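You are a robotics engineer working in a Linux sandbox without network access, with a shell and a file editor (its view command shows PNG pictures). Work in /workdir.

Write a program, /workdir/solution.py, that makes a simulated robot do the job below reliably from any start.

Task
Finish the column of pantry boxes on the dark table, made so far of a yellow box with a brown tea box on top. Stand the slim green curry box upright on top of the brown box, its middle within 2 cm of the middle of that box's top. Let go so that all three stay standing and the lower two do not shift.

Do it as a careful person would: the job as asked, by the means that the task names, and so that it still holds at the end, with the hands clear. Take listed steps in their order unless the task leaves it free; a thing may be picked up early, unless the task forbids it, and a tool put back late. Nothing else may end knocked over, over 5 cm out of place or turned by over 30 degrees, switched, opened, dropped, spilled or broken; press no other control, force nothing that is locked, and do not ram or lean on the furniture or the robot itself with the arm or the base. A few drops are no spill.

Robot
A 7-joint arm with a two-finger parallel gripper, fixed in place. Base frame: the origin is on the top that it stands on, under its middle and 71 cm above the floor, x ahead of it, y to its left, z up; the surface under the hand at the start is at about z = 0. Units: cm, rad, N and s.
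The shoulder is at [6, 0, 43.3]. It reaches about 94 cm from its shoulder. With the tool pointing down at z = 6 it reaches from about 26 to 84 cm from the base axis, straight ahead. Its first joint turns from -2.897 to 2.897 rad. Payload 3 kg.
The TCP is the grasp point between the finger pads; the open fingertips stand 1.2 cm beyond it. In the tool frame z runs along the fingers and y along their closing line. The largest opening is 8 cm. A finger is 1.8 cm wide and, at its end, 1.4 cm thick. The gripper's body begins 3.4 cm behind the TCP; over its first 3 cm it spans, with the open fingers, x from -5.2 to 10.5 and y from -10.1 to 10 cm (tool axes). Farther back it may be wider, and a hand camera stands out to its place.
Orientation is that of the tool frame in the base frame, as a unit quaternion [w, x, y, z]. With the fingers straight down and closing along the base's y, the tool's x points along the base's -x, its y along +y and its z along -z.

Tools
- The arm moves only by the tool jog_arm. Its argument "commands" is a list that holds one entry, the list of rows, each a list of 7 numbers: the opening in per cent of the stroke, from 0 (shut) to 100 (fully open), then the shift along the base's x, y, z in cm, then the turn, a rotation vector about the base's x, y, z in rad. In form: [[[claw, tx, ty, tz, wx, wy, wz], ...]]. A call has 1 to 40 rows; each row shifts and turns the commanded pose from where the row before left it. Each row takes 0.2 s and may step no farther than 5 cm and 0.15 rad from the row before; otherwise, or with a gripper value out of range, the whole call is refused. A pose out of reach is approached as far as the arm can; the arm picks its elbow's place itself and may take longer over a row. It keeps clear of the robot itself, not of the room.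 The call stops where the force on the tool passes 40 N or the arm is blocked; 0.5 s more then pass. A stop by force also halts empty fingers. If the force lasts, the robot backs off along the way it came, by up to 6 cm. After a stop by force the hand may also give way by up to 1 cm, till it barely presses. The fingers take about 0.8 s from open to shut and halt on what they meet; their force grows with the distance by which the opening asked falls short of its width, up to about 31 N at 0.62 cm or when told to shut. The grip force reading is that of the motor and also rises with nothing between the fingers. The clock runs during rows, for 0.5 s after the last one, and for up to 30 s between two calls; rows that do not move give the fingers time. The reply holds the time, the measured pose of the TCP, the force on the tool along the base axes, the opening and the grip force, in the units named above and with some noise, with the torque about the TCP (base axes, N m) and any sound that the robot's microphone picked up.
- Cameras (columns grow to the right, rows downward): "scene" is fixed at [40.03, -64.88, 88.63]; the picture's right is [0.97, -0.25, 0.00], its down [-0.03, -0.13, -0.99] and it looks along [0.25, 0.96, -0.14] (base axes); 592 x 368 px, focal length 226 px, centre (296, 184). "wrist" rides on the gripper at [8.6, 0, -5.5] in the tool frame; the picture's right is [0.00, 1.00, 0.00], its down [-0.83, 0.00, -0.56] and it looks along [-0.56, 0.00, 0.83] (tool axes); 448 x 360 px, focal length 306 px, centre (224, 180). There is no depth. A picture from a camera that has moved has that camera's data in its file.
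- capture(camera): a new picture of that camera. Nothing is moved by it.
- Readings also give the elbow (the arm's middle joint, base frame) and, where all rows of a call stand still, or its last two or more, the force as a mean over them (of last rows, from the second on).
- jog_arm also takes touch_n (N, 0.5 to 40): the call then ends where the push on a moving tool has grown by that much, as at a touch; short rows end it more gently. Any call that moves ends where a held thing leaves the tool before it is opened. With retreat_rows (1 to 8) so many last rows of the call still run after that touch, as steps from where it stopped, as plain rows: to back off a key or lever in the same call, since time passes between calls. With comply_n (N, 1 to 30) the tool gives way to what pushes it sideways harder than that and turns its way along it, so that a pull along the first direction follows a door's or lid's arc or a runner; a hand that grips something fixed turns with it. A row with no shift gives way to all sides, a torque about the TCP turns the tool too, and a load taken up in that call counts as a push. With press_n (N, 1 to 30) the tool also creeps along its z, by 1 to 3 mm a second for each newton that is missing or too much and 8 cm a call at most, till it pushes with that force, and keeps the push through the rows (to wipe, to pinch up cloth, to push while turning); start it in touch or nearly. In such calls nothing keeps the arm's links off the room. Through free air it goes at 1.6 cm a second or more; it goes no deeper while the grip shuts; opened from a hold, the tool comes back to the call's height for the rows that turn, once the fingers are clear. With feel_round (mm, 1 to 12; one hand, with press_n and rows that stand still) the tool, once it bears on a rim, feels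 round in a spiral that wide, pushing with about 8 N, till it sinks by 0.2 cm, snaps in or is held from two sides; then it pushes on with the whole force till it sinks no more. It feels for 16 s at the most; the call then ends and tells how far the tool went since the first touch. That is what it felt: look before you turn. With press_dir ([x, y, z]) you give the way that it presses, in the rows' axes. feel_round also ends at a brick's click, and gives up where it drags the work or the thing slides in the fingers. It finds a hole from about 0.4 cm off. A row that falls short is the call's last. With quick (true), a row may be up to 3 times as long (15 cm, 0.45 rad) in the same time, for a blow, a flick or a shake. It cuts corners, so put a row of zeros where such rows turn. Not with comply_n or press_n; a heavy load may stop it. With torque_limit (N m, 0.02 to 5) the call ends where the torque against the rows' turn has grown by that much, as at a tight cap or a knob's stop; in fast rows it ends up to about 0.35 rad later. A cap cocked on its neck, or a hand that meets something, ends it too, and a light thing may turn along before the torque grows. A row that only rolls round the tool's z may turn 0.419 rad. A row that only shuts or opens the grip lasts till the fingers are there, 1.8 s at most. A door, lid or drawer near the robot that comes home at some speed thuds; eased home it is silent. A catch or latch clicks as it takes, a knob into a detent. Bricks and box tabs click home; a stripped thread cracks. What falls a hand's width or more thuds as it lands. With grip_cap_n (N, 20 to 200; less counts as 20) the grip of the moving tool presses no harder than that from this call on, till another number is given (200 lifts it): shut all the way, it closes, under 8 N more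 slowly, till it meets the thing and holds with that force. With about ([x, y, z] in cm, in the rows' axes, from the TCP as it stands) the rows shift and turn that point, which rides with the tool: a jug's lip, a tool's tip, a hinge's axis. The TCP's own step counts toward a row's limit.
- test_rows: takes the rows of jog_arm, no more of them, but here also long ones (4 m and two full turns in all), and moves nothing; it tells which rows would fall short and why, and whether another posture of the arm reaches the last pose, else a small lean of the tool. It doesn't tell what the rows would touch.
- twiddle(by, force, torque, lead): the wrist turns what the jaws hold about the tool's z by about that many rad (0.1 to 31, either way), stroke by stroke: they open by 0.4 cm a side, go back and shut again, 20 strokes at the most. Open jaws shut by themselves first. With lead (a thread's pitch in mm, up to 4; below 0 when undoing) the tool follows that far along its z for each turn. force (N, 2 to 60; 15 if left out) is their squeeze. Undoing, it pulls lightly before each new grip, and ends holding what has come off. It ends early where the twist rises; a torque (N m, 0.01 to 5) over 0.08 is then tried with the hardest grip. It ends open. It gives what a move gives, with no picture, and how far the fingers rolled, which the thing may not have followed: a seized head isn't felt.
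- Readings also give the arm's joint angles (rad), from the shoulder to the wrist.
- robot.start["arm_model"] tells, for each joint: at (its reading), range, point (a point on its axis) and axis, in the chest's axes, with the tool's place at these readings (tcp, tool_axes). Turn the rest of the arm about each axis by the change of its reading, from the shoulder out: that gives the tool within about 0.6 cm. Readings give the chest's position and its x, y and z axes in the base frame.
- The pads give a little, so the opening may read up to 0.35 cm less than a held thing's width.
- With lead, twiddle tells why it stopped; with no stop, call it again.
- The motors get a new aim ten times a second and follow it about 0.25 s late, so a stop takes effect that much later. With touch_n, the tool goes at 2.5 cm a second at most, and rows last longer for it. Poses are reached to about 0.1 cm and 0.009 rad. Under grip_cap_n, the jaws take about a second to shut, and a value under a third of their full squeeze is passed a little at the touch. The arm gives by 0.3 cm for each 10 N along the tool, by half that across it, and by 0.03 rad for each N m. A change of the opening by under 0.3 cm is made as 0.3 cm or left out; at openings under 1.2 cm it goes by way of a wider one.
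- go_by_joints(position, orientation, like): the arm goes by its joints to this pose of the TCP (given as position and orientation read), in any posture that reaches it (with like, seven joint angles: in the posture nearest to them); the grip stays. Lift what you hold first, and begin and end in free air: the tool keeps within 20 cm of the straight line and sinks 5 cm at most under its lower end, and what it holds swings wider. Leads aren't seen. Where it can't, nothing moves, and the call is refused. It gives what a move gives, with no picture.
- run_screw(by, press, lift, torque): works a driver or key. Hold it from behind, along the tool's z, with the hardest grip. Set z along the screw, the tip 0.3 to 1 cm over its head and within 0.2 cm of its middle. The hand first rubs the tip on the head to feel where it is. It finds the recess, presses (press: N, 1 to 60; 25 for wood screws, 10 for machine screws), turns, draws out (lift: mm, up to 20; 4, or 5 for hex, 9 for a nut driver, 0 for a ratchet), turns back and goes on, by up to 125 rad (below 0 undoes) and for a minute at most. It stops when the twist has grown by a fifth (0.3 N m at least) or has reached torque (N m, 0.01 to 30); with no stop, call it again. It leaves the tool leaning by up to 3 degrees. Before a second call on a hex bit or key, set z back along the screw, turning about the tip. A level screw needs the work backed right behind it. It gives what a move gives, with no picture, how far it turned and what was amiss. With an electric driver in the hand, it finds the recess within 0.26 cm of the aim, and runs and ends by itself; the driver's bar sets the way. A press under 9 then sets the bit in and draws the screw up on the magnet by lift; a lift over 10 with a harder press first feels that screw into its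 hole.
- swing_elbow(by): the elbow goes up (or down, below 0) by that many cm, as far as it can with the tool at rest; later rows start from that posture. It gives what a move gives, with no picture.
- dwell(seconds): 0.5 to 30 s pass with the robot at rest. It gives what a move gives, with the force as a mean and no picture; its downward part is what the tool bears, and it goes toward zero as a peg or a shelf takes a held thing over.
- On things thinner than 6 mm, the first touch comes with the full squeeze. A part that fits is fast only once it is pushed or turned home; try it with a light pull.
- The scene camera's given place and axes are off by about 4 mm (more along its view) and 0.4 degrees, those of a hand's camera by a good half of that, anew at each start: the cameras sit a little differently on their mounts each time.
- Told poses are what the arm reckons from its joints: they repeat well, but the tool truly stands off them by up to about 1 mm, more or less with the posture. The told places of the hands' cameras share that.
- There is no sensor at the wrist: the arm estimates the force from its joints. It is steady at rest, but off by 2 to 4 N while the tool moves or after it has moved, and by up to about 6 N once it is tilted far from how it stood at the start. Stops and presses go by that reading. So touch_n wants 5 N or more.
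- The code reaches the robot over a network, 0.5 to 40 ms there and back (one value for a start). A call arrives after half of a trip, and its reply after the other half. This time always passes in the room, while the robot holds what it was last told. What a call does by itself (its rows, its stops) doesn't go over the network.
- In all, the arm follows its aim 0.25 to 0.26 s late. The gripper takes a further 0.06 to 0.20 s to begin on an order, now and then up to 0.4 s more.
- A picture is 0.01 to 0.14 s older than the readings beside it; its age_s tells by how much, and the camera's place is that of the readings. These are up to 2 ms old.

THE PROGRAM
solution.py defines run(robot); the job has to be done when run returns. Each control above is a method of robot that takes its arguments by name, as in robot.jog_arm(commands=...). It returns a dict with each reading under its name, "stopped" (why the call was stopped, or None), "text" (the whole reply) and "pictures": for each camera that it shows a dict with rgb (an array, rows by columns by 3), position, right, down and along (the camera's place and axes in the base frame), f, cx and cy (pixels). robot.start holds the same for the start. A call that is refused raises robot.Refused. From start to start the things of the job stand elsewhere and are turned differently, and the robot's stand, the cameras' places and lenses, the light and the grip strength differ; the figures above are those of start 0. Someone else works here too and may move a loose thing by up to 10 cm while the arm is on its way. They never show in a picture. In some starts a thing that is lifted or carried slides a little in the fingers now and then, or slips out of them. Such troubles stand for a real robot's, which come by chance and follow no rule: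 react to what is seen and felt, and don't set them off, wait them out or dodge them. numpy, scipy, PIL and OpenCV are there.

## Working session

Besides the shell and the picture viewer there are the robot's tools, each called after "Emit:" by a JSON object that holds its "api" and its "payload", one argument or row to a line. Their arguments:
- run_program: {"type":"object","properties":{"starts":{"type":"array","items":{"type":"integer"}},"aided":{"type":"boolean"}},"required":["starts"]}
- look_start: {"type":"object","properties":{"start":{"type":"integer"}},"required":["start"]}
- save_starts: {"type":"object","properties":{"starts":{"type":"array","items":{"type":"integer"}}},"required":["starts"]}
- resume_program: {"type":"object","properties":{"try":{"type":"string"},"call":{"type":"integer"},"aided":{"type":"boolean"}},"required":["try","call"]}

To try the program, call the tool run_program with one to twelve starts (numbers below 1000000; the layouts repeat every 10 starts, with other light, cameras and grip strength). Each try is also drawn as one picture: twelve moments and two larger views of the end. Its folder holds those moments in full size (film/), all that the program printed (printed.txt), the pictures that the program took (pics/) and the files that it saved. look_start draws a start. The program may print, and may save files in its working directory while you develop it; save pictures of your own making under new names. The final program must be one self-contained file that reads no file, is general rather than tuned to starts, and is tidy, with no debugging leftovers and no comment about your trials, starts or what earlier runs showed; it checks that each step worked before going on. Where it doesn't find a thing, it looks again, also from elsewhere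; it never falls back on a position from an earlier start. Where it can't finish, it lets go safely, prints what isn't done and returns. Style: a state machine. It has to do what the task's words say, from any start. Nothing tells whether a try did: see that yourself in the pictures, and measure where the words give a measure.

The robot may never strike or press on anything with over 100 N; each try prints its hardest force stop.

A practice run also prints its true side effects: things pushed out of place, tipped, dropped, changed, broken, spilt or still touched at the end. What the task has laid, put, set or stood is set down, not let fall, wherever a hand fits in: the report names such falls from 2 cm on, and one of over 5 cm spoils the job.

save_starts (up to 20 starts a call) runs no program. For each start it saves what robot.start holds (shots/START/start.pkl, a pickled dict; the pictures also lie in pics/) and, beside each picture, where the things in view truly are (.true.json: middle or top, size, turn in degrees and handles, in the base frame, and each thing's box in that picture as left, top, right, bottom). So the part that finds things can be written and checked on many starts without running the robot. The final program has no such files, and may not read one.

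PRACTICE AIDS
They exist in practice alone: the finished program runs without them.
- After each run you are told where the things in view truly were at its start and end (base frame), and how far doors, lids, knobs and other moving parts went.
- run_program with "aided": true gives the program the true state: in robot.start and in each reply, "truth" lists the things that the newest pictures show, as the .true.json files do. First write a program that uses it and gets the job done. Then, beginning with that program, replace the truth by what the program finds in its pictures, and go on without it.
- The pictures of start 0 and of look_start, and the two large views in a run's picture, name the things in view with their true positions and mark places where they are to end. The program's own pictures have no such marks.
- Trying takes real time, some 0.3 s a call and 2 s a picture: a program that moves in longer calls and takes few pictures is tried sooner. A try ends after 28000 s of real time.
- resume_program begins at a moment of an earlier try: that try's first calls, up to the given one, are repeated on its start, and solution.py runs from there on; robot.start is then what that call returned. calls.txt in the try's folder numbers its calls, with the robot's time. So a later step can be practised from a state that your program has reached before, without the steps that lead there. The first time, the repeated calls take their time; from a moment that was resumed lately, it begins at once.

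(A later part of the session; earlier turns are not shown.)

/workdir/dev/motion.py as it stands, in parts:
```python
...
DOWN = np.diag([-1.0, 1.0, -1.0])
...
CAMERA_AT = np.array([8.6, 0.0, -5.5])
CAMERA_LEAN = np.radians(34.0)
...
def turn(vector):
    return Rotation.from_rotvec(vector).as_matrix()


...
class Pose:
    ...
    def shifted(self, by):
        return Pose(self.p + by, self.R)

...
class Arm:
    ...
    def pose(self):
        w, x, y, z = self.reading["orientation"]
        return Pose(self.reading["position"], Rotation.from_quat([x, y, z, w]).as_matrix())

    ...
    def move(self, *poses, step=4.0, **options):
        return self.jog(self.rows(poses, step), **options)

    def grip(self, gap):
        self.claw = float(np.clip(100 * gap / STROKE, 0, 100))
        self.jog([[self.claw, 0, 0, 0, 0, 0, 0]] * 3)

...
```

Emit:
{"api": "run_program", "payload": {
  "starts": [0,1,2,3,4,5,6,7,8,9],
  "aided": true
}}

```text
start 0: the program ran to its end; ended at 31 s after 30 calls; force stops 0; side effects: none; picture: runs/012_start0/film.png
truly, at the start (base frame, cm): curry roux box middle [12.0, 65.2, 8.0], turned 180.0 degrees; roasted tea box middle [25.0, 50.0, 21.0], turned 180.0 degrees
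truly, at the end (base frame, cm): curry roux box middle [24.9, 50.1, 35.0], turned -180.0 degrees; roasted tea box middle [25.0, 50.0, 21.0], turned 180.0 degrees
truly, parts that move: dumpling press leaf turns from 0 (shut) to 180 (open) degrees: -0 at the start, -0 to -0 on the way, -0 at the end
grasp [0.  0.  0.  2.4] 6.2 2.79 31.0 [-0.08  0.    5.55]
touch stopped in row 10: the force on the tool changed by as much as was asked; the commanded pose now lies on the row's line, as far along as the tool got [-0.04  0.02 -0.01] [0.3, 0.9, -1.0] [24.9, 50.0, 35.0] 0

start 1: the program ran to its end; ended at 30 s after 30 calls; force stops 0; side effects: none; picture: runs/012_start1/film.png
truly, at the start (base frame, cm): curry roux box middle [21.9, 56.7, 8.0], turned 180.0 degrees; roasted tea box middle [30.0, 50.0, 21.0], turned 180.0 degrees
truly, at the end (base frame, cm): curry roux box middle [30.0, 50.0, 35.0], turned -180.0 degrees; roasted tea box middle [30.1, 50.1, 21.0], turned 180.0 degrees; barley tea box middle [30.0, 50.0, 7.5], turned 180.0 degrees
truly, parts that move: rice cooker start key slides from 0 (shut) to 2 (open) mm: -0 at the start, -0 to -0 on the way, -0 at the end; hot water unlock key slides from 0 (shut) to 2 (open) mm: -0 at the start, -0 to -0 on the way, -0 at the end; hot water key slides from 0 (shut) to 2 (open) mm: -0 at the start, -0 to -0 on the way, -0 at the end; rice cooker cancel key slides from 0 (shut) to 2 (open) mm: -0 at the start, -0 to -0 on the way, -0 at the end; dumpling press leaf turns from 0 (shut) to 180 (open) degrees: -0 at the start, -0 to -0 on the way, -0 at the end
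grasp [ 0.   0.  -2.8  2.4] 2.5 2.81 38.8 [-2.83  0.03  5.52]
touch stopped in row 13: the force on the tool changed by as much as was asked; the commanded pose now lies on the row's line, as far along as the tool got [-0.04  0.04 -0.14] [0.1, 0.6, 3.3] [30.0, 50.0, 34.9] 0

start 2: the program ran to its end; ended at 29 s after 30 calls; force stops 0; side effects: none; picture: runs/012_start2/film.png
truly, at the start (base frame, cm): curry roux box middle [26.1, 74.9, 8.0], turned 180.0 degrees; roasted tea box middle [30.0, 50.0, 21.0], turned 180.0 degrees
truly, at the end (base frame, cm): curry roux box middle [30.0, 50.0, 35.0], turned -180.0 degrees; roasted tea box middle [30.0, 50.0, 21.0], turned 180.0 degrees
truly, parts that move: dumpling press leaf turns from 0 (shut) to 180 (open) degrees: -0 at the start, -0 to -0 on the way, -0 at the end; hot water key slides from 0 (shut) to 2 (open) mm: -0 at the start, -0 to -0 on the way, -0 at the end; hot water unlock key slides from 0 (shut) to 2 (open) mm: -0 at the start, -0 to -0 on the way, -0 at the end
grasp [0.  0.  0.  2.4] 11.4 2.79 34.1 [-0.04 -0.03  5.58]
SLIP lift None 2.79 [-0.04  0.    5.53] [25.8, 76.4, 33.2] 0 ed; short by 1.2 cm and 0.0 rad)
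joints allow a turn about the tool's z of: [0.698, -5.061]
chest position: [-0.01, -0.01, 43.31]
chest axes: [[1.0, 0.0, 0.0], [0.0, 1.0, -0.0001], [0.0, 0.0001, 1.0]]
touch stopped in row 9: the force on the tool changed by as much as was asked; the commanded pose now lies on the row's line, as far along as the tool got [-0.02 -0.01  0.03] [0.7, 1.3, -3.3] [30.0, 50.0, 35.0] 0

start 3: the program ran to its end; ended at 18 s after 19 calls; force stops 0; side effects: curry tipped; picture: runs/012_start3/film.png
truly, at the start (base frame, cm): curry roux box middle [22.7, 62.3, 8.0], turned 180.0 degrees; roasted tea box middle [30.0, 50.0, 21.0], turned 180.0 degrees
truly, at the end (base frame, cm): curry roux box middle [4.8, 63.5, 4.7], turned 1.0 degrees; roasted tea box middle [30.0, 50.0, 21.0], turned 180.0 degrees; barley tea box middle [30.0, 50.0, 7.5], turned 180.0 degrees; folded dumpling skin middle [7.4, 65.0, 0.4], turned 90.0 degrees; rice ball mould middle [1.8, 53.0, 2.0], turned 90.0 degrees; dumpling press middle [6.7, 77.0, 0.9], turned 90.0 degrees; dumpling press leaf middle [1.3, 77.0, 1.1], turned to -0.0 degrees (shut 0.0, open 180.0); rice ball plunger middle [6.7, 43.1, 2.5], turned 90.0 degrees; rice cooker start key middle [-13.6, 45.2, 16.8], slid to -0.0 (shut 0.0, open 0.2); cooked rice portion middle [-7.2, 64.0, 2.5], turned 90.0 degrees
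truly, parts that move: dumpling press leaf turns from 0 (shut) to 180 (open) degrees: -0 at the start, -0 to -0 on the way, -0 at the end; rice cooker start key slides from 0 (shut) to 2 (open) mm: -0 at the start, -0 to -0 on the way, -0 at the end; rice cooker cancel key slides from 0 (shut) to 2 (open) mm: -0 at the start, -0 to -0 on the way, -0 at the end
grasp [ 0.   0.  -2.2  2.4] 2.3 2.79 37.1 [-2.18  0.02  5.65]
SLIP lift stopped in row 9: the held thing left the tool; the commanded pose is now the measured one 0.0 [13.76 -0.04 30.97] [6.0, 63.5, 5.8] 104 st position: [0.01, -0.01, 43.28]
chest axes: [[1.0, 0.0, 0.0], [0.0, 1.0, 0.0], [0.0, 0.0, 1.0]]
heard: thud
stopped in row 9: the held thing left the tool; the commanded pose is now the measured one
lost {'name': 'curry roux box', 'centre': [4.8, 63.5, 4.7], 'size': [8.0, 2.8, 16.0], 'yaw': 1.0, 'tilt': 95, 'foot_top_z': [0.0, 9.3]}

start 4: the program ran to its end; ended at 28 s after 30 calls; force stops 0; side effects: none; picture: runs/012_start4/film.png
truly, at the start (base frame, cm): curry roux box middle [19.5, 64.5, 8.0], turned 180.0 degrees; roasted tea box middle [30.0, 50.0, 21.0], turned 180.0 degrees
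truly, at the end (base frame, cm): curry roux box middle [29.9, 50.0, 35.0], turned 180.0 degrees; roasted tea box middle [30.0, 50.0, 21.0], turned 180.0 degrees
truly, parts that move: dumpling press leaf turns from 0 (shut) to 180 (open) degrees: -0 at the start, -0 to -0 on the way, -0 at the end
grasp [0.  0.  0.  2.4] 3.7 2.79 22.6 [-0.08  0.06  5.62]
touch stopped in row 10: the force on the tool changed by as much as was asked; the commanded pose now lies on the row's line, as far along as the tool got [-0.03 -0.04 -0.07] [0.2, -0.7, 1.9] [29.9, 50.0, 35.0] 0

start 5: the program ran to its end; ended at 29 s after 30 calls; force stops 0; side effects: none; picture: runs/012_start5/film.png
truly, at the start (base frame, cm): curry roux box middle [18.6, 67.2, 8.0], turned 180.0 degrees; roasted tea box middle [25.0, 50.0, 21.0], turned 180.0 degrees; sencha tin middle [-35.7, 50.7, 78.5], turned 81.0 degrees; sencha tin middle [-35.7, 59.1, 78.5], turned 66.0 degrees; roasted tea box middle [-35.1, 68.8, 79.0], turned 90.0 degrees; rice cooker start key middle [-18.6, 45.2, 16.8], slid to -0.0 (shut 0.0, open 0.2); rice cooker cancel key middle [-18.6, 34.8, 16.8], slid to -0.0 (shut 0.0, open 0.2); rice cooker lid middle [-31.9, 40.0, 18.4], turned to -0.0 degrees (shut 0.0, open 88.0); hot water unlock key middle [-21.2, 70.8, 24.3], slid to -0.0 (shut 0.0, open 0.2)
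truly, at the end (base frame, cm): curry roux box middle [25.0, 50.0, 35.0], turned -180.0 degrees; roasted tea box middle [25.0, 50.0, 21.0], turned 180.0 degrees
truly, parts that move: rice cooker start key slides from 0 (shut) to 2 (open) mm: -0 at the start, -0 to -0 on the way, -0 at the end; rice cooker cancel key slides from 0 (shut) to 2 (open) mm: -0 at the start, -0 to -0 on the way, -0 at the end; rice cooker lid turns from 0 (shut) to 88 (open) degrees: -0 at the start, -0 to -0 on the way, -0 at the end; hot water unlock key slides from 0 (shut) to 2 (open) mm: -0 at the start, -0 to -0 on the way, -0 at the end; hot water key slides from 0 (shut) to 2 (open) mm: -0 at the start, -0 to -0 on the way, -0 at the end; dumpling press leaf turns from 0 (shut) to 180 (open) degrees: -0 at the start, -0 to -0 on the way, -0 at the end
grasp [0.  0.  0.  2.4] 3.7 2.78 36.5 [ 0.03 -0.04  5.58]
touch stopped in row 7: the force on the tool changed by as much as was asked; the commanded pose now lies on the row's line, as far along as the tool got [-0.01  0.02  0.03] [-0.3, -1.1, -2.6] [25.0, 50.0, 35.0] 0

start 6: the program ran to its end; ended at 19 s after 19 calls; force stops 0; side effects: none; picture: runs/012_start6/film.png
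truly, at the start (base frame, cm): curry roux box middle [18.8, 60.9, 8.0], turned 180.0 degrees; roasted tea box middle [30.0, 50.0, 21.0], turned 180.0 degrees
truly, at the end (base frame, cm): curry roux box middle [18.2, 61.4, 8.0], turned 180.0 degrees; roasted tea box middle [30.0, 50.0, 21.0], turned 180.0 degrees; barley tea box middle [30.0, 50.0, 7.5], turned 180.0 degrees; folded dumpling skin middle [7.5, 65.0, 0.4], turned 90.0 degrees; dumpling press middle [6.7, 77.0, 0.9], turned 90.0 degrees; dumpling press leaf middle [1.3, 77.0, 1.1], turned to -0.0 degrees (shut 0.0, open 180.0); cooked rice portion middle [-7.0, 64.0, 2.5], turned 90.0 degrees; soy sauce dish middle [-7.0, 64.0, 0.9], turned 90.0 degrees; matcha bowl middle [3.0, 92.0, 3.6], turned 90.0 degrees
truly, parts that move: dumpling press leaf turns from 0 (shut) to 180 (open) degrees: -0 at the start, -0 to -0 on the way, -0 at the end
grasp [0.  0.  0.  2.4] 3.9 2.79 35.4 [0.05 0.03 5.59]
SLIP lift3 None 2.76 [ 0.08 -0.02  8.7 ] [18.4, 61.2, 8.0] 0 
SLIP lift stopped in row 5: the held thing left the tool; the commanded pose is now the measured one 0.0 [-0.12 -0.09 18.39] [18.2, 61.4, 8.0] 0  -5.585]
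chest position: [-0.01, -0.0, 43.31]
chest axes: [[1.0, 0.0, 0.0], [0.0, 1.0, 0.0], [0.0, 0.0, 1.0]]
stopped in row 5: the held thing left the tool; the commanded pose is now the measured one
lost {'name': 'curry roux box', 'centre': [18.2, 61.4, 8.0], 'size': [8.0, 2.8, 16.0], 'yaw': 180.0, 'tilt': 0, 'foot_top_z': [0.0, 16.0]}

start 7: the program ran to its end; ended at 29 s after 30 calls; force stops 0; side effects: none; picture: runs/012_start7/film.png
truly, at the start (base frame, cm): curry roux box middle [25.5, 61.5, 8.0], turned 180.0 degrees; roasted tea box middle [25.0, 50.0, 21.0], turned 180.0 degrees
truly, at the end (base frame, cm): curry roux box middle [25.0, 50.1, 35.0], turned -180.0 degrees; roasted tea box middle [25.0, 50.0, 21.0], turned 180.0 degrees; barley tea box middle [25.0, 50.0, 7.5], turned 180.0 degrees
truly, parts that move: dumpling press leaf turns from 0 (shut) to 180 (open) degrees: -0 at the start, -0 to -0 on the way, -0 at the end
grasp [ 0.  60.   2.8  1.3] 1.5 2.8 22.9 [-4.34 -0.03  5.79]
touch stopped in row 9: the force on the tool changed by as much as was asked; the commanded pose now lies on the row's line, as far along as the tool got [-0.02  0.09  0.02] [-2.9, 0.9, -1.8] [25.0, 50.1, 35.0] 0

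start 8: the program ran to its end; ended at 30 s after 30 calls; force stops 0; side effects: none; picture: runs/012_start8/film.png
truly, at the start (base frame, cm): curry roux box middle [21.8, 68.7, 8.0], turned 180.0 degrees; roasted tea box middle [30.0, 50.0, 21.0], turned 180.0 degrees
truly, at the end (base frame, cm): curry roux box middle [30.0, 50.0, 35.0], turned -180.0 degrees; roasted tea box middle [30.0, 50.0, 21.0], turned 180.0 degrees; barley tea box middle [30.0, 50.0, 7.5], turned 180.0 degrees
truly, parts that move: dumpling press leaf turns from 0 (shut) to 180 (open) degrees: -0 at the start, -0 to -0 on the way, -0 at the end
grasp [0.  0.  0.  2.4] 5.3 2.79 36.0 [0.02 0.02 5.62]
touch stopped in row 11: the force on the tool changed by as much as was asked; the commanded pose now lies on the row's line, as far along as the tool got [-0.   -0.04 -0.1 ] [0.8, 1.8, 0.0] [30.0, 50.0, 35.0] 0

start 9: the program ran to its end; ended at 29 s after 30 calls; force stops 0; side effects: none; picture: runs/012_start9/film.png
truly, at the start (base frame, cm): curry roux box middle [31.1, 68.0, 8.0], turned 180.0 degrees; roasted tea box middle [30.0, 50.0, 21.0], turned 180.0 degrees
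truly, at the end (base frame, cm): curry roux box middle [30.1, 50.0, 35.0], turned -180.0 degrees; roasted tea box middle [30.0, 50.0, 21.0], turned -180.0 degrees; barley tea box middle [30.0, 50.0, 7.5], turned -180.0 degrees
truly, parts that move: dumpling press leaf turns from 0 (shut) to 180 (open) degrees: -0 at the start, -0 to -0 on the way, -0 at the end
grasp [0.  0.  0.  2.4] 4.5 2.78 23.6 [0.03 0.05 5.54]
touch stopped in row 11: the force on the tool changed by as much as was asked; the commanded pose now lies on the row's line, as far along as the tool got [ 0.06  0.07 -0.07] [-0.7, -0.8, 1.0] [30.1, 50.0, 34.9] 0
```

```bash
cd /workdir; python3 - <<'E'
import pickle,cv2,numpy as np
rows=[]
for s in (3,6):
    o=pickle.load(open(f'runs/012_start{s}/data.pkl','rb'))
    for n,x,r in o[3:]:
        t=[t for t in x['truth'] if 'curry' in t['name']]
        print(s,n,r['clock'],r['position'],r['finger_gap'],r['finger_force'],r['wrist_force'],t and (t[0]['centre'],t[0]['tilt']))
    W={n:x['pictures'].get('wrist') for n,x,r in o}
    rows.append(np.hstack([W[n]['rgb'][...,::-1] for n in ('near','shut','lift3','lost')]))
o=pickle.load(open(f'runs/012_start7/data.pkl','rb'));W={n:x['pictures'].get('wrist') for n,x,r in o}
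rows.append(np.hstack([W[n]['rgb'][...,::-1] for n in ('near','shut','side','above')]))
cv2.imwrite('dev/z.png',np.vstack(rows))
E
cat runs/012_start3/calls.txt | tail -8
```

```text
3 at 11.2 [20.45, 62.3, 13.65] 7.99 0.0 [0.6, -0.7, 1.3] ([22.7, 62.3, 8.0], 0)
3 shut 12.9 [20.54, 62.26, 13.66] 2.79 37.1 [-0.6, 1.1, -1.5] ([22.7, 62.3, 8.0], 0)
3 lift3 14.0 [20.2, 62.67, 16.54] 2.79 37.4 [-2.2, -1.0, -3.9] ([22.4, 62.6, 10.9], 0)
3 lift 16.2 [19.7, 63.63, 36.8] 0.0 25.5 [-0.5, 0.0, -0.8] ([6.0, 63.5, 5.8], 104)
3 lost 16.2 [19.7, 63.63, 36.8] 0.0 25.5 [-0.5, 0.0, -0.8] ([4.8, 63.5, 4.7], 95)
3 scene 16.2 [19.7, 63.63, 36.8] 0.0 25.5 [-0.5, 0.0, -0.8] ([4.8, 63.5, 4.7], 95)
6 at 12.6 [18.86, 60.88, 13.58] 8.0 0.1 [-1.2, 0.4, 1.3] ([18.8, 60.9, 8.0], 0)
6 shut 14.4 [18.86, 60.88, 13.59] 2.79 35.4 [-1.2, 0.6, 1.3] ([18.8, 60.9, 8.0], 0)
6 lift3 16.0 [18.48, 61.22, 16.7] 2.76 35.1 [-1.7, 0.4, 1.4] ([18.4, 61.2, 8.0], 0)
6 lift 17.4 [18.08, 61.49, 26.39] 0.0 24.5 [-1.9, 0.6, 1.0] ([18.2, 61.4, 8.0], 0)
6 lost 17.4 [18.08, 61.49, 26.39] 0.0 24.5 [-1.9, 0.6, 1.0] ([18.2, 61.4, 8.0], 0)
6 scene 17.4 [18.08, 61.49, 26.39] 0.0 24.5 [-1.9, 0.6, 1.0] ([18.2, 61.4, 8.0], 0)
12 12.9 s capture
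13 14.0 s jog_arm
14 14.0 s capture
15 16.2 s jog_arm
16 16.2 s capture
17 17.8 s dwell
18 17.8 s capture
19 17.8 s capture
```

View /workdir/dev/z.png

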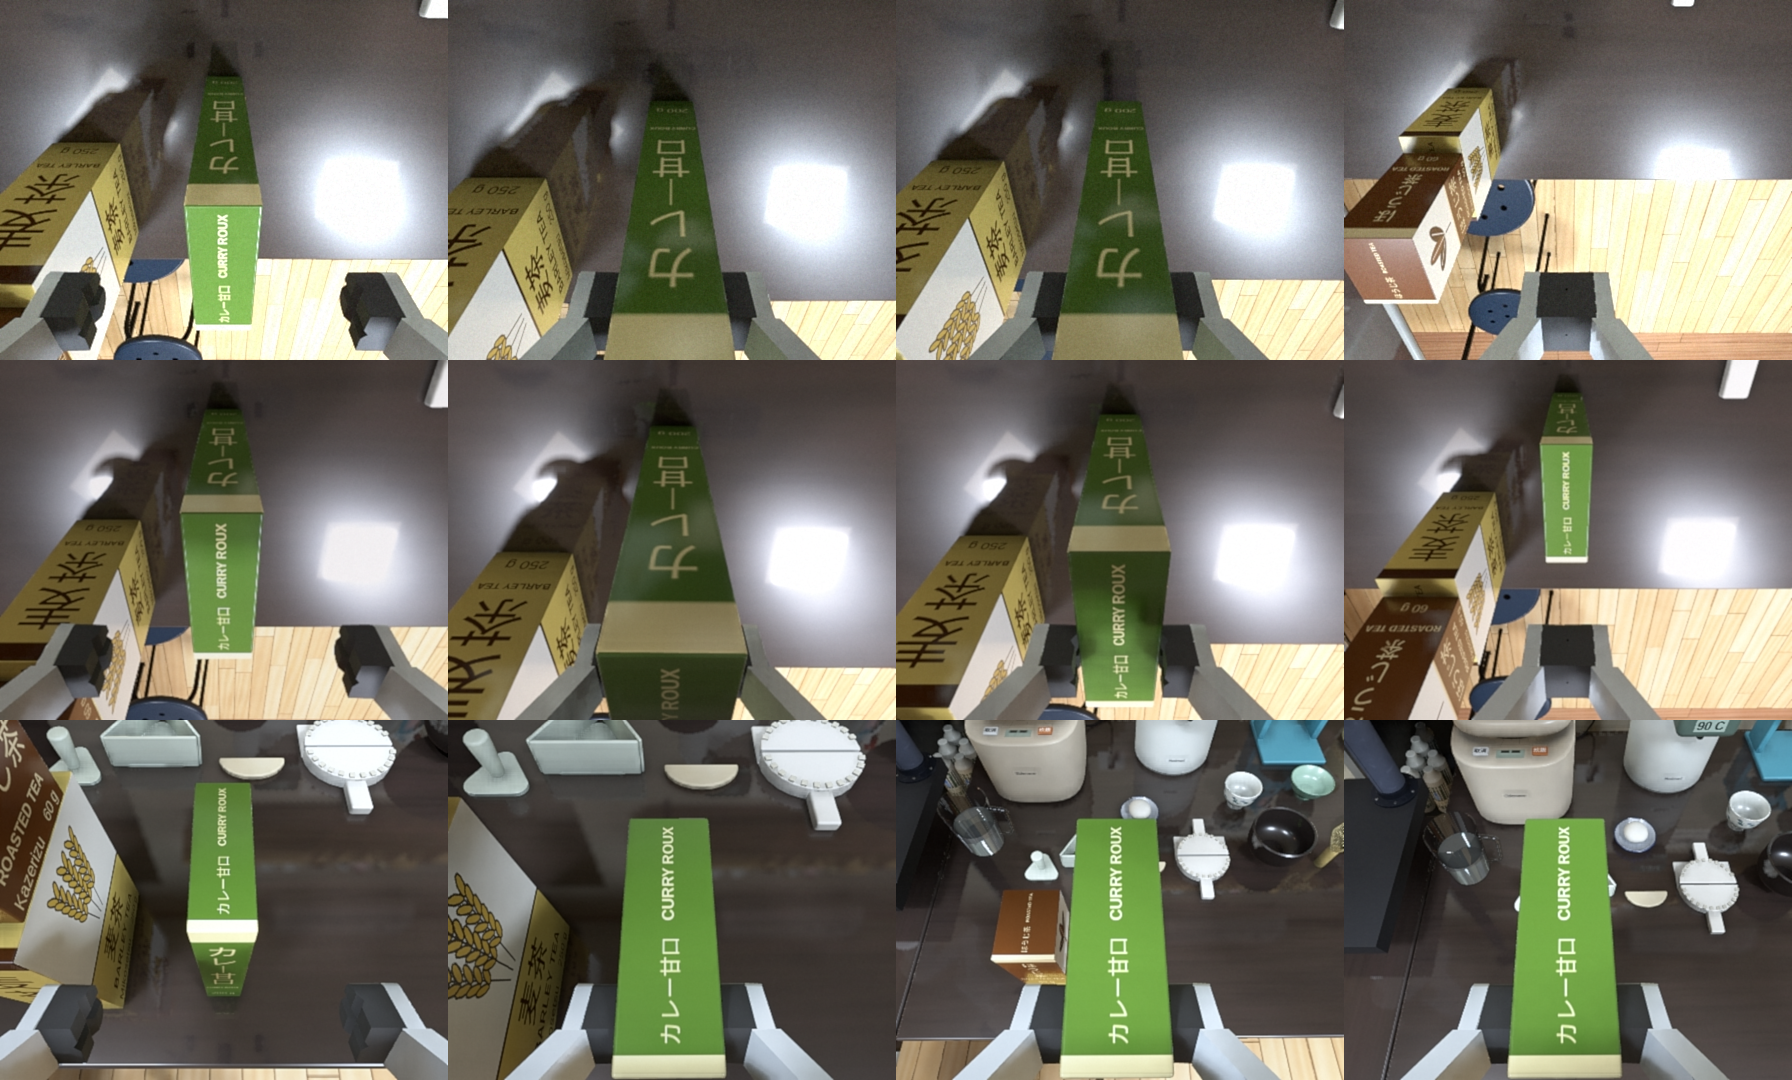

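Emit:
{"api": "run_program", "payload": {
  "starts": [30,31,32,33,34,35,36,37,38,39,40,41],
  "aided": true
}}

```text
start 30: the program ran to its end; ended at 31 s after 30 calls; force stops 0; side effects: none; picture: runs/013_start30/film.png
truly, at the start (base frame, cm): curry roux box middle [12.0, 65.2, 8.0], turned 180.0 degrees; roasted tea box middle [25.0, 50.0, 21.0], turned 180.0 degrees
truly, at the end (base frame, cm): curry roux box middle [25.0, 49.9, 35.0], turned -180.0 degrees; roasted tea box middle [25.0, 50.0, 21.0], turned 180.0 degrees; barley tea box middle [25.0, 50.0, 7.5], turned 180.0 degrees
truly, parts that move: dumpling press leaf turns from 0 (shut) to 180 (open) degrees: -0 at the start, -0 to -0 on the way, -0 at the end
grasp [0.  0.  0.  2.4] 6.2 2.79 24.1 [ 0.04 -0.03  5.54]
touch stopped in row 10: the force on the tool changed by as much as was asked; the commanded pose now lies on the row's line, as far along as the tool got [-0.01  0.04 -0.04] [-0.1, -0.5, 0.4] [25.1, 50.0, 35.0] 0

start 31: the program ran to its end; ended at 18 s after 19 calls; force stops 0; side effects: none; picture: runs/013_start31/film.png
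truly, at the start (base frame, cm): curry roux box middle [21.9, 56.7, 8.0], turned 180.0 degrees; roasted tea box middle [30.0, 50.0, 21.0], turned 180.0 degrees
truly, at the end (base frame, cm): curry roux box middle [16.8, 57.5, 8.0], turned 179.0 degrees; roasted tea box middle [30.0, 50.0, 21.0], turned 180.0 degrees; barley tea box middle [30.0, 50.0, 7.5], turned 180.0 degrees; rice cooker start key middle [-13.6, 45.2, 16.8], slid to -0.0 (shut 0.0, open 0.2); rice ball mould middle [1.8, 53.0, 2.0], turned 90.0 degrees; rice ball plunger middle [6.7, 43.1, 2.5], turned 90.0 degrees; dumpling press middle [6.8, 77.0, 0.9], turned 90.0 degrees; rice cooker cancel key middle [-13.6, 34.8, 16.8], slid to -0.0 (shut 0.0, open 0.2)
truly, parts that move: rice cooker start key slides from 0 (shut) to 2 (open) mm: -0 at the start, -0 to -0 on the way, -0 at the end; rice cooker cancel key slides from 0 (shut) to 2 (open) mm: -0 at the start, -0 to -0 on the way, -0 at the end; dumpling press leaf turns from 0 (shut) to 180 (open) degrees: -0 at the start, -0 to -0 on the way, -0 at the end
grasp [ 0.   0.  -2.8  2.4] 2.5 2.8 28.8 [-2.8   0.07  5.68]
SLIP lift stopped in row 10: the held thing left the tool; the commanded pose is now the measured one 0.0 [ 0.44 -0.28 30.79] [17.5, 57.5, 8.3] 5 st position: [0.0, -0.01, 43.29]
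chest axes: [[1.0, 0.0, 0.0], [0.0, 1.0, 0.0], [0.0, 0.0, 1.0]]
heard: thud
stopped in row 10: the held thing left the tool; the commanded pose is now the measured one
lost {'name': 'curry roux box', 'centre': [16.8, 57.5, 8.0], 'size': [8.0, 2.8, 16.0], 'yaw': 179.0, 'tilt': 0, 'foot_top_z': [0.0, 16.0]}

start 32: the program ran to its end; ended at 19 s after 19 calls; force stops 0; side effects: none; picture: runs/013_start32/film.png
truly, at the start (base frame, cm): curry roux box middle [26.1, 74.9, 8.0], turned 180.0 degrees; roasted tea box middle [30.0, 50.0, 21.0], turned 180.0 degrees
truly, at the end (base frame, cm): curry roux box middle [26.2, 75.6, 8.0], turned 180.0 degrees; roasted tea box middle [30.0, 50.0, 21.0], turned 180.0 degrees; barley tea box middle [30.0, 50.0, 7.5], turned 180.0 degrees
truly, parts that move: dumpling press leaf turns from 0 (shut) to 180 (open) degrees: -0 at the start, -0 to -0 on the way, -0 at the end
grasp [0.  0.  0.  2.4] 11.4 2.77 28.9 [-0.05  0.04  5.55]
SLIP lift stopped in row 4: the held thing left the tool; the commanded pose is now the measured one 0.0 [-0.3  -0.06 15.93] [26.2, 75.6, 8.0] 0 8, -5.236]
chest position: [0.01, 0.0, 43.32]
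chest axes: [[1.0, 0.0, 0.0], [0.0, 1.0, 0.0], [0.0, 0.0, 1.0]]
stopped in row 4: the held thing left the tool; the commanded pose is now the measured one
lost {'name': 'curry roux box', 'centre': [26.2, 75.6, 8.0], 'size': [8.0, 2.8, 16.0], 'yaw': 180.0, 'tilt': 0, 'foot_top_z': [0.0, 16.0]}

start 33: the program ran to its end; ended at 28 s after 30 calls; force stops 0; side effects: none; picture: runs/013_start33/film.png
truly, at the start (base frame, cm): curry roux box middle [22.7, 62.3, 8.0], turned 180.0 degrees; roasted tea box middle [30.0, 50.0, 21.0], turned 180.0 degrees
truly, at the end (base frame, cm): curry roux box middle [30.1, 50.0, 35.0], turned -180.0 degrees; roasted tea box middle [30.0, 50.0, 21.0], turned 180.0 degrees
truly, parts that move: dumpling press leaf turns from 0 (shut) to 180 (open) degrees: -0 at the start, -0 to -0 on the way, -0 at the end; rice cooker start key slides from 0 (shut) to 2 (open) mm: -0 at the start, -0 to -0 on the way, -0 at the end; rice cooker cancel key slides from 0 (shut) to 2 (open) mm: -0 at the start, -0 to -0 on the way, -0 at the end
grasp [ 0.   0.  -2.2  2.4] 2.3 2.81 26.3 [-2.28 -0.02  5.66]
SLIP lift3 None 2.77 [-1.79 -0.01  7.75] [22.1, 62.6, 8.7] 0 
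SLIP lift None 2.81 [-1.72  0.07  7.78] [21.2, 64.0, 37.0] 0 
SLIP side None 2.81 [-1.78  0.04  7.81] [30.1, 59.0, 39.0] 0 
SLIP above None 2.81 [-1.71  0.06  7.78] [29.9, 50.0, 37.0] 1 
touch stopped in row 11: the force on the tool changed by as much as was asked; the commanded pose now lies on the row's line, as far along as the tool got [ 0.01  0.07 -0.08] [0.6, -1.6, 2.8] [30.1, 50.0, 34.9] 0

start 34: the program ran to its end; ended at 31 s after 30 calls; force stops 0; side effects: none; picture: runs/013_start34/film.png
truly, at the start (base frame, cm): curry roux box middle [19.5, 64.5, 8.0], turned 180.0 degrees; roasted tea box middle [30.0, 50.0, 21.0], turned 180.0 degrees
truly, at the end (base frame, cm): curry roux box middle [30.1, 50.1, 35.0], turned 180.0 degrees; roasted tea box middle [30.0, 50.0, 21.0], turned -180.0 degrees; barley tea box middle [30.0, 50.0, 7.5], turned 180.0 degrees
truly, parts that move: dumpling press leaf turns from 0 (shut) to 180 (open) degrees: -0 at the start, -0 to -0 on the way, -0 at the end
grasp [0.  0.  0.  2.4] 3.7 2.79 40.4 [0.01 0.03 5.58]
touch stopped in row 11: the force on the tool changed by as much as was asked; the commanded pose now lies on the row's line, as far along as the tool got [ 0.02  0.08 -0.03] [0.7, 0.7, 0.7] [30.1, 50.1, 34.9] 0

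start 35: the program ran to its end; ended at 30 s after 30 calls; force stops 0; side effects: none; picture: runs/013_start35/film.png
truly, at the start (base frame, cm): curry roux box middle [18.6, 67.2, 8.0], turned 180.0 degrees; roasted tea box middle [25.0, 50.0, 21.0], turned 180.0 degrees
truly, at the end (base frame, cm): curry roux box middle [25.0, 49.9, 35.0], turned 180.0 degrees; roasted tea box middle [25.0, 50.0, 21.0], turned 180.0 degrees
truly, parts that move: dumpling press leaf turns from 0 (shut) to 180 (open) degrees: -0 at the start, -0 to -0 on the way, -0 at the end
grasp [0.  0.  0.  2.4] 3.7 2.81 35.9 [-0.03 -0.05  5.6 ]
touch stopped in row 9: the force on the tool changed by as much as was asked; the commanded pose now lies on the row's line, as far along as the tool got [ 0.01  0.01 -0.02] [-1.4, 0.7, 0.2] [25.0, 50.0, 35.0] 0

start 36: the program ran to its end; ended at 20 s after 21 calls; force stops 0; side effects: curry tipped; curry on the floor; picture: runs/013_start36/film.png
truly, at the start (base frame, cm): curry roux box middle [18.8, 60.9, 8.0], turned 180.0 degrees; roasted tea box middle [30.0, 50.0, 21.0], turned 180.0 degrees
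truly, at the end (base frame, cm): roasted tea box middle [30.0, 50.0, 21.0], turned 180.0 degrees; barley tea box middle [30.0, 50.0, 7.5], turned 180.0 degrees
truly, parts that move: dumpling press leaf turns from 0 (shut) to 180 (open) degrees: -0 at the start, -0 to -0 on the way, -0 at the end
grasp [0.  0.  0.  2.4] 3.9 2.79 23.8 [-0.   -0.03  5.57]
SLIP side stopped in row 6: the held thing left the tool; the commanded pose is now the measured one 0.0 [-31.83   0.39  79.73] [61.7, 59.5, -35.2] 24 t position: [-0.01, -0.02, 43.29]
chest axes: [[1.0, 0.0, 0.0], [0.0, 1.0, 0.0], [0.0, 0.0, 1.0]]
heard: thud
stopped in row 6: the held thing left the tool; the commanded pose is now the measured one
lost {'name': 'curry roux box', 'centre': [36.9, 59.8, -67.0], 'size': [8.0, 2.8, 16.0], 'yaw': -1.0, 'tilt': 90, 'foot_top_z': [-71.0, -63.0]}

start 37: the program ran to its end; ended at 29 s after 30 calls; force stops 0; side effects: none; picture: runs/013_start37/film.png
truly, at the start (base frame, cm): curry roux box middle [25.5, 61.5, 8.0], turned 180.0 degrees; roasted tea box middle [25.0, 50.0, 21.0], turned 180.0 degrees; rice cooker start key middle [-18.6, 45.2, 16.8], slid to -0.0 (shut 0.0, open 0.2); rice cooker cancel key middle [-18.6, 34.8, 16.8], slid to -0.0 (shut 0.0, open 0.2); hot water unlock key middle [-21.2, 70.8, 24.3], slid to -0.0 (shut 0.0, open 0.2); hot water key middle [-21.2, 75.2, 24.3], slid to -0.0 (shut 0.0, open 0.2); rice cooker lid middle [-31.9, 40.0, 18.4], turned to -0.0 degrees (shut 0.0, open 88.0)
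truly, at the end (base frame, cm): curry roux box middle [25.1, 50.0, 35.0], turned -180.0 degrees; roasted tea box middle [25.0, 50.0, 21.0], turned 180.0 degrees; barley tea box middle [25.0, 50.0, 7.5], turned 180.0 degrees
truly, parts that move: rice cooker start key slides from 0 (shut) to 2 (open) mm: -0 at the start, -0 to -0 on the way, -0 at the end; rice cooker cancel key slides from 0 (shut) to 2 (open) mm: -0 at the start, -0 to -0 on the way, -0 at the end; hot water unlock key slides from 0 (shut) to 2 (open) mm: -0 at the start, -0 to -0 on the way, -0 at the end; hot water key slides from 0 (shut) to 2 (open) mm: -0 at the start, -0 to -0 on the way, -0 at the end; rice cooker lid turns from 0 (shut) to 88 (open) degrees: -0 at the start, -0 to -0 on the way, -0 at the end; dumpling press leaf turns from 0 (shut) to 180 (open) degrees: -0 at the start, -0 to -0 on the way, -0 at the end
grasp [ 0.  60.   2.8  1.3] 1.5 2.78 35.8 [-4.31 -0.02  5.8 ]
touch stopped in row 9: the force on the tool changed by as much as was asked; the commanded pose now lies on the row's line, as far along as the tool got [ 0.03 -0.03  0.01] [-2.5, 0.6, 1.4] [25.0, 50.0, 35.0] 0

start 38: the program ran to its end; ended at 28 s after 30 calls; force stops 0; side effects: none; picture: runs/013_start38/film.png
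truly, at the start (base frame, cm): curry roux box middle [21.8, 68.7, 8.0], turned 180.0 degrees; roasted tea box middle [30.0, 50.0, 21.0], turned 180.0 degrees; barley tea box middle [30.0, 50.0, 7.5], turned 180.0 degrees
truly, at the end (base frame, cm): curry roux box middle [30.1, 50.0, 35.0], turned -180.0 degrees; roasted tea box middle [30.0, 50.0, 21.0], turned 180.0 degrees
truly, parts that move: dumpling press leaf turns from 0 (shut) to 180 (open) degrees: -0 at the start, -0 to -0 on the way, -0 at the end; rice cooker start key slides from 0 (shut) to 2 (open) mm: -0 at the start, -0 to -0 on the way, -0 at the end
grasp [0.  0.  0.  2.4] 5.3 2.79 35.0 [-0.02 -0.01  5.62]
touch stopped in row 7: the force on the tool changed by as much as was asked; the commanded pose now lies on the row's line, as far along as the tool got [-0.02 -0.04  0.05] [-2.1, -0.4, -1.8] [30.1, 49.9, 35.0] 0

start 39: the program ran to its end; ended at 30 s after 30 calls; force stops 0; side effects: none; picture: runs/013_start39/film.png
truly, at the start (base frame, cm): curry roux box middle [31.1, 68.0, 8.0], turned 180.0 degrees; roasted tea box middle [30.0, 50.0, 21.0], turned 180.0 degrees; hot water unlock key middle [-16.2, 70.8, 24.3], slid to -0.0 (shut 0.0, open 0.2); rice cooker start key middle [-13.6, 45.2, 16.8], slid to -0.0 (shut 0.0, open 0.2)
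truly, at the end (base frame, cm): curry roux box middle [29.9, 50.0, 35.0], turned -180.0 degrees; roasted tea box middle [30.0, 50.0, 21.0], turned 180.0 degrees
truly, parts that move: hot water unlock key slides from 0 (shut) to 2 (open) mm: -0 at the start, -0 to -0 on the way, -0 at the end; rice cooker start key slides from 0 (shut) to 2 (open) mm: -0 at the start, -0 to -0 on the way, -0 at the end; dumpling press leaf turns from 0 (shut) to 180 (open) degrees: -0 at the start, -0 to -0 on the way, -0 at the end
grasp [0.  0.  0.  2.4] 4.5 2.79 33.4 [0.07 0.07 5.62]
touch stopped in row 8: the force on the tool changed by as much as was asked; the commanded pose now lies on the row's line, as far along as the tool got [-0.08  0.02  0.02] [0.3, -1.0, -1.6] [29.9, 50.0, 35.0] 0

start 40: the program ran to its end; ended at 30 s after 30 calls; force stops 0; side effects: none; picture: runs/013_start40/film.png
truly, at the start (base frame, cm): curry roux box middle [12.0, 65.2, 8.0], turned 180.0 degrees; roasted tea box middle [25.0, 50.0, 21.0], turned 180.0 degrees
truly, at the end (base frame, cm): curry roux box middle [25.1, 50.1, 35.0], turned -180.0 degrees; roasted tea box middle [25.0, 50.0, 21.0], turned 180.0 degrees; barley tea box middle [25.0, 50.0, 7.5], turned 180.0 degrees
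truly, parts that move: dumpling press leaf turns from 0 (shut) to 180 (open) degrees: -0 at the start, -0 to -0 on the way, -0 at the end
grasp [0.  0.  0.  2.4] 6.2 2.77 36.1 [0.05 0.1  5.63]
touch stopped in row 10: the force on the tool changed by as much as was asked; the commanded pose now lies on the row's line, as far along as the tool got [ 0.01  0.08 -0.02] [-1.6, 0.6, 0.9] [25.1, 50.1, 35.0] 0

start 41: the program ran to its end; ended at 29 s after 30 calls; force stops 0; side effects: none; picture: runs/013_start41/film.png
truly, at the start (base frame, cm): curry roux box middle [21.9, 56.7, 8.0], turned 180.0 degrees; roasted tea box middle [30.0, 50.0, 21.0], turned 180.0 degrees; sencha tin middle [-30.7, 50.7, 78.5], turned 81.0 degrees; sencha tin middle [-30.7, 59.1, 78.5], turned 66.0 degrees; rice cooker cancel key middle [-13.6, 34.8, 16.8], slid to -0.0 (shut 0.0, open 0.2); rice cooker start key middle [-13.6, 45.2, 16.8], slid to -0.0 (shut 0.0, open 0.2); rice cooker lid middle [-26.9, 40.0, 18.4], turned to -0.0 degrees (shut 0.0, open 88.0)
truly, at the end (base frame, cm): curry roux box middle [29.9, 49.9, 35.0], turned -180.0 degrees; roasted tea box middle [30.1, 50.0, 21.0], turned 180.0 degrees
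truly, parts that move: rice cooker cancel key slides from 0 (shut) to 2 (open) mm: -0 at the start, -0 to -0 on the way, -0 at the end; rice cooker start key slides from 0 (shut) to 2 (open) mm: -0 at the start, -0 to -0 on the way, -0 at the end; rice cooker lid turns from 0 (shut) to 88 (open) degrees: -0 at the start, -0 to -0 on the way, -0 at the end; hot water unlock key slides from 0 (shut) to 2 (open) mm: -0 at the start, -0 to -0 on the way, -0 at the end; hot water key slides from 0 (shut) to 2 (open) mm: -0 at the start, -0 to -0 on the way, -0 at the end; dumpling press leaf turns from 0 (shut) to 180 (open) degrees: -0 at the start, -0 to -0 on the way, -0 at the end
grasp [ 0.   0.  -2.8  2.4] 2.5 2.79 20.0 [-2.7  -0.02  5.63]
SLIP lift3 None 2.79 [-2.47  0.05  7.76] [21.2, 57.0, 8.8] 0 
SLIP lift None 2.79 [-2.45  0.02  7.75] [19.9, 58.0, 36.9] 0 
SLIP side None 2.79 [-2.48 -0.01  7.74] [30.2, 59.0, 39.0] 0 
SLIP above None 2.79 [-2.48 -0.02  7.72] [29.9, 50.0, 37.1] 0 
touch stopped in row 12: the force on the tool changed by as much as was asked; the commanded pose now lies on the row's line, as far along as the tool got [-0.04 -0.06 -0.21] [-0.2, -0.5, 2.6] [29.9, 49.9, 34.9] 0
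```

```bash
cd /workdir; cat > dev/exp.py <<'E'

import pickle
def look_pose(target, dist, heading, off):
    R = turn(Z * heading) @ turn(Y * (CAMERA_LEAN - off)) @ DOWN
    along = R @ np.array([-np.sin(CAMERA_LEAN), 0, np.cos(CAMERA_LEAN)])
    return Pose(target - dist * along - R @ CAMERA_AT, R)
def run(robot):
    np.set_printoptions(suppress=True,precision=2,linewidth=150)
    arm = Arm(robot); log=[]
    def cap(n,c='wrist'):
        x=robot.capture(camera=c); log.append((n,x,arm.reading)); return x
    def T(x,k): return [t for t in x['truth'] if k in t['name'] and t['centre'][2]<50][0]
    g=np.array(T(robot.start,'curry')['centre']); b=np.array(T(robot.start,'roast')['centre'])
    arm.move(look_pose(g+4*Z,42,0,.3)); cap('a')
    arm.move(look_pose(g,26,np.radians(150),np.radians(55)).shifted(16*Z)); 
    print(arm.move(look_pose(g,26,np.radians(150),np.radians(55)))); cap('b')
    arm.move(arm.pose.shifted(15*Z))
    arm.move(Pose(g+[0,-4,28],DOWN)); arm.grip(0)
    arm.move(Pose(g+[0,-4,8],DOWN)); arm.move(Pose(g+[0,2,8],DOWN),step=1)
    robot.dwell(seconds=1)
    arm.move(Pose(g+[-8,2,32],DOWN)); arm.grip(8)
    x=cap('c'); print(T(x,'curry')); g=np.array(T(x,'curry')['centre'])
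    arm.move(look_pose(g,32,0,.1)); cap('d')
    arm.move(look_pose(g,42,1.5,.6)); cap('e')
    pickle.dump(log,open('data.pkl','wb'))
E
cat dev/motion.py dev/exp.py > solution.py
```

```text
(no output)
```

Emit:
{"api": "run_program", "payload": {
  "starts": [7],
  "aided": true
}}

```text
start 7: the program ran to its end; ended at 28 s after 18 calls; force stops 2, the hardest at 46 N; side effects: none; picture: runs/014_start7/film.png
truly, at the start (base frame, cm): curry roux box middle [25.5, 61.5, 8.0], turned 180.0 degrees; roasted tea box middle [25.0, 50.0, 21.0], turned 180.0 degrees
truly, at the end (base frame, cm): curry roux box middle [25.5, 61.5, 8.0], turned 180.0 degrees; roasted tea box middle [25.1, 50.1, 21.0], turned 179.0 degrees; barley tea box middle [25.0, 50.0, 7.5], turned 180.0 degrees; rice ball plunger middle [1.7, 43.1, 2.5], turned 90.0 degrees; rice ball mould middle [-3.2, 53.0, 2.0], turned 90.0 degrees
truly, parts that move: dumpling press leaf turns from 0 (shut) to 180 (open) degrees: -0 at the start, -0 to -0 on the way, -0 at the end; hot water unlock key slides from 0 (shut) to 2 (open) mm: -0 at the start, -0 to -0 on the way, -0 at the end; hot water key slides from 0 (shut) to 2 (open) mm: -0 at the start, -0 to -0 on the way, -0 at the end
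True
{'name': 'curry roux box', 'centre': [25.5, 61.5, 8.0], 'size': [8.0, 2.8, 16.0], 'yaw': 180.0, 'tilt': 0, 'foot_top_z': [0.0, 16.0]}
```

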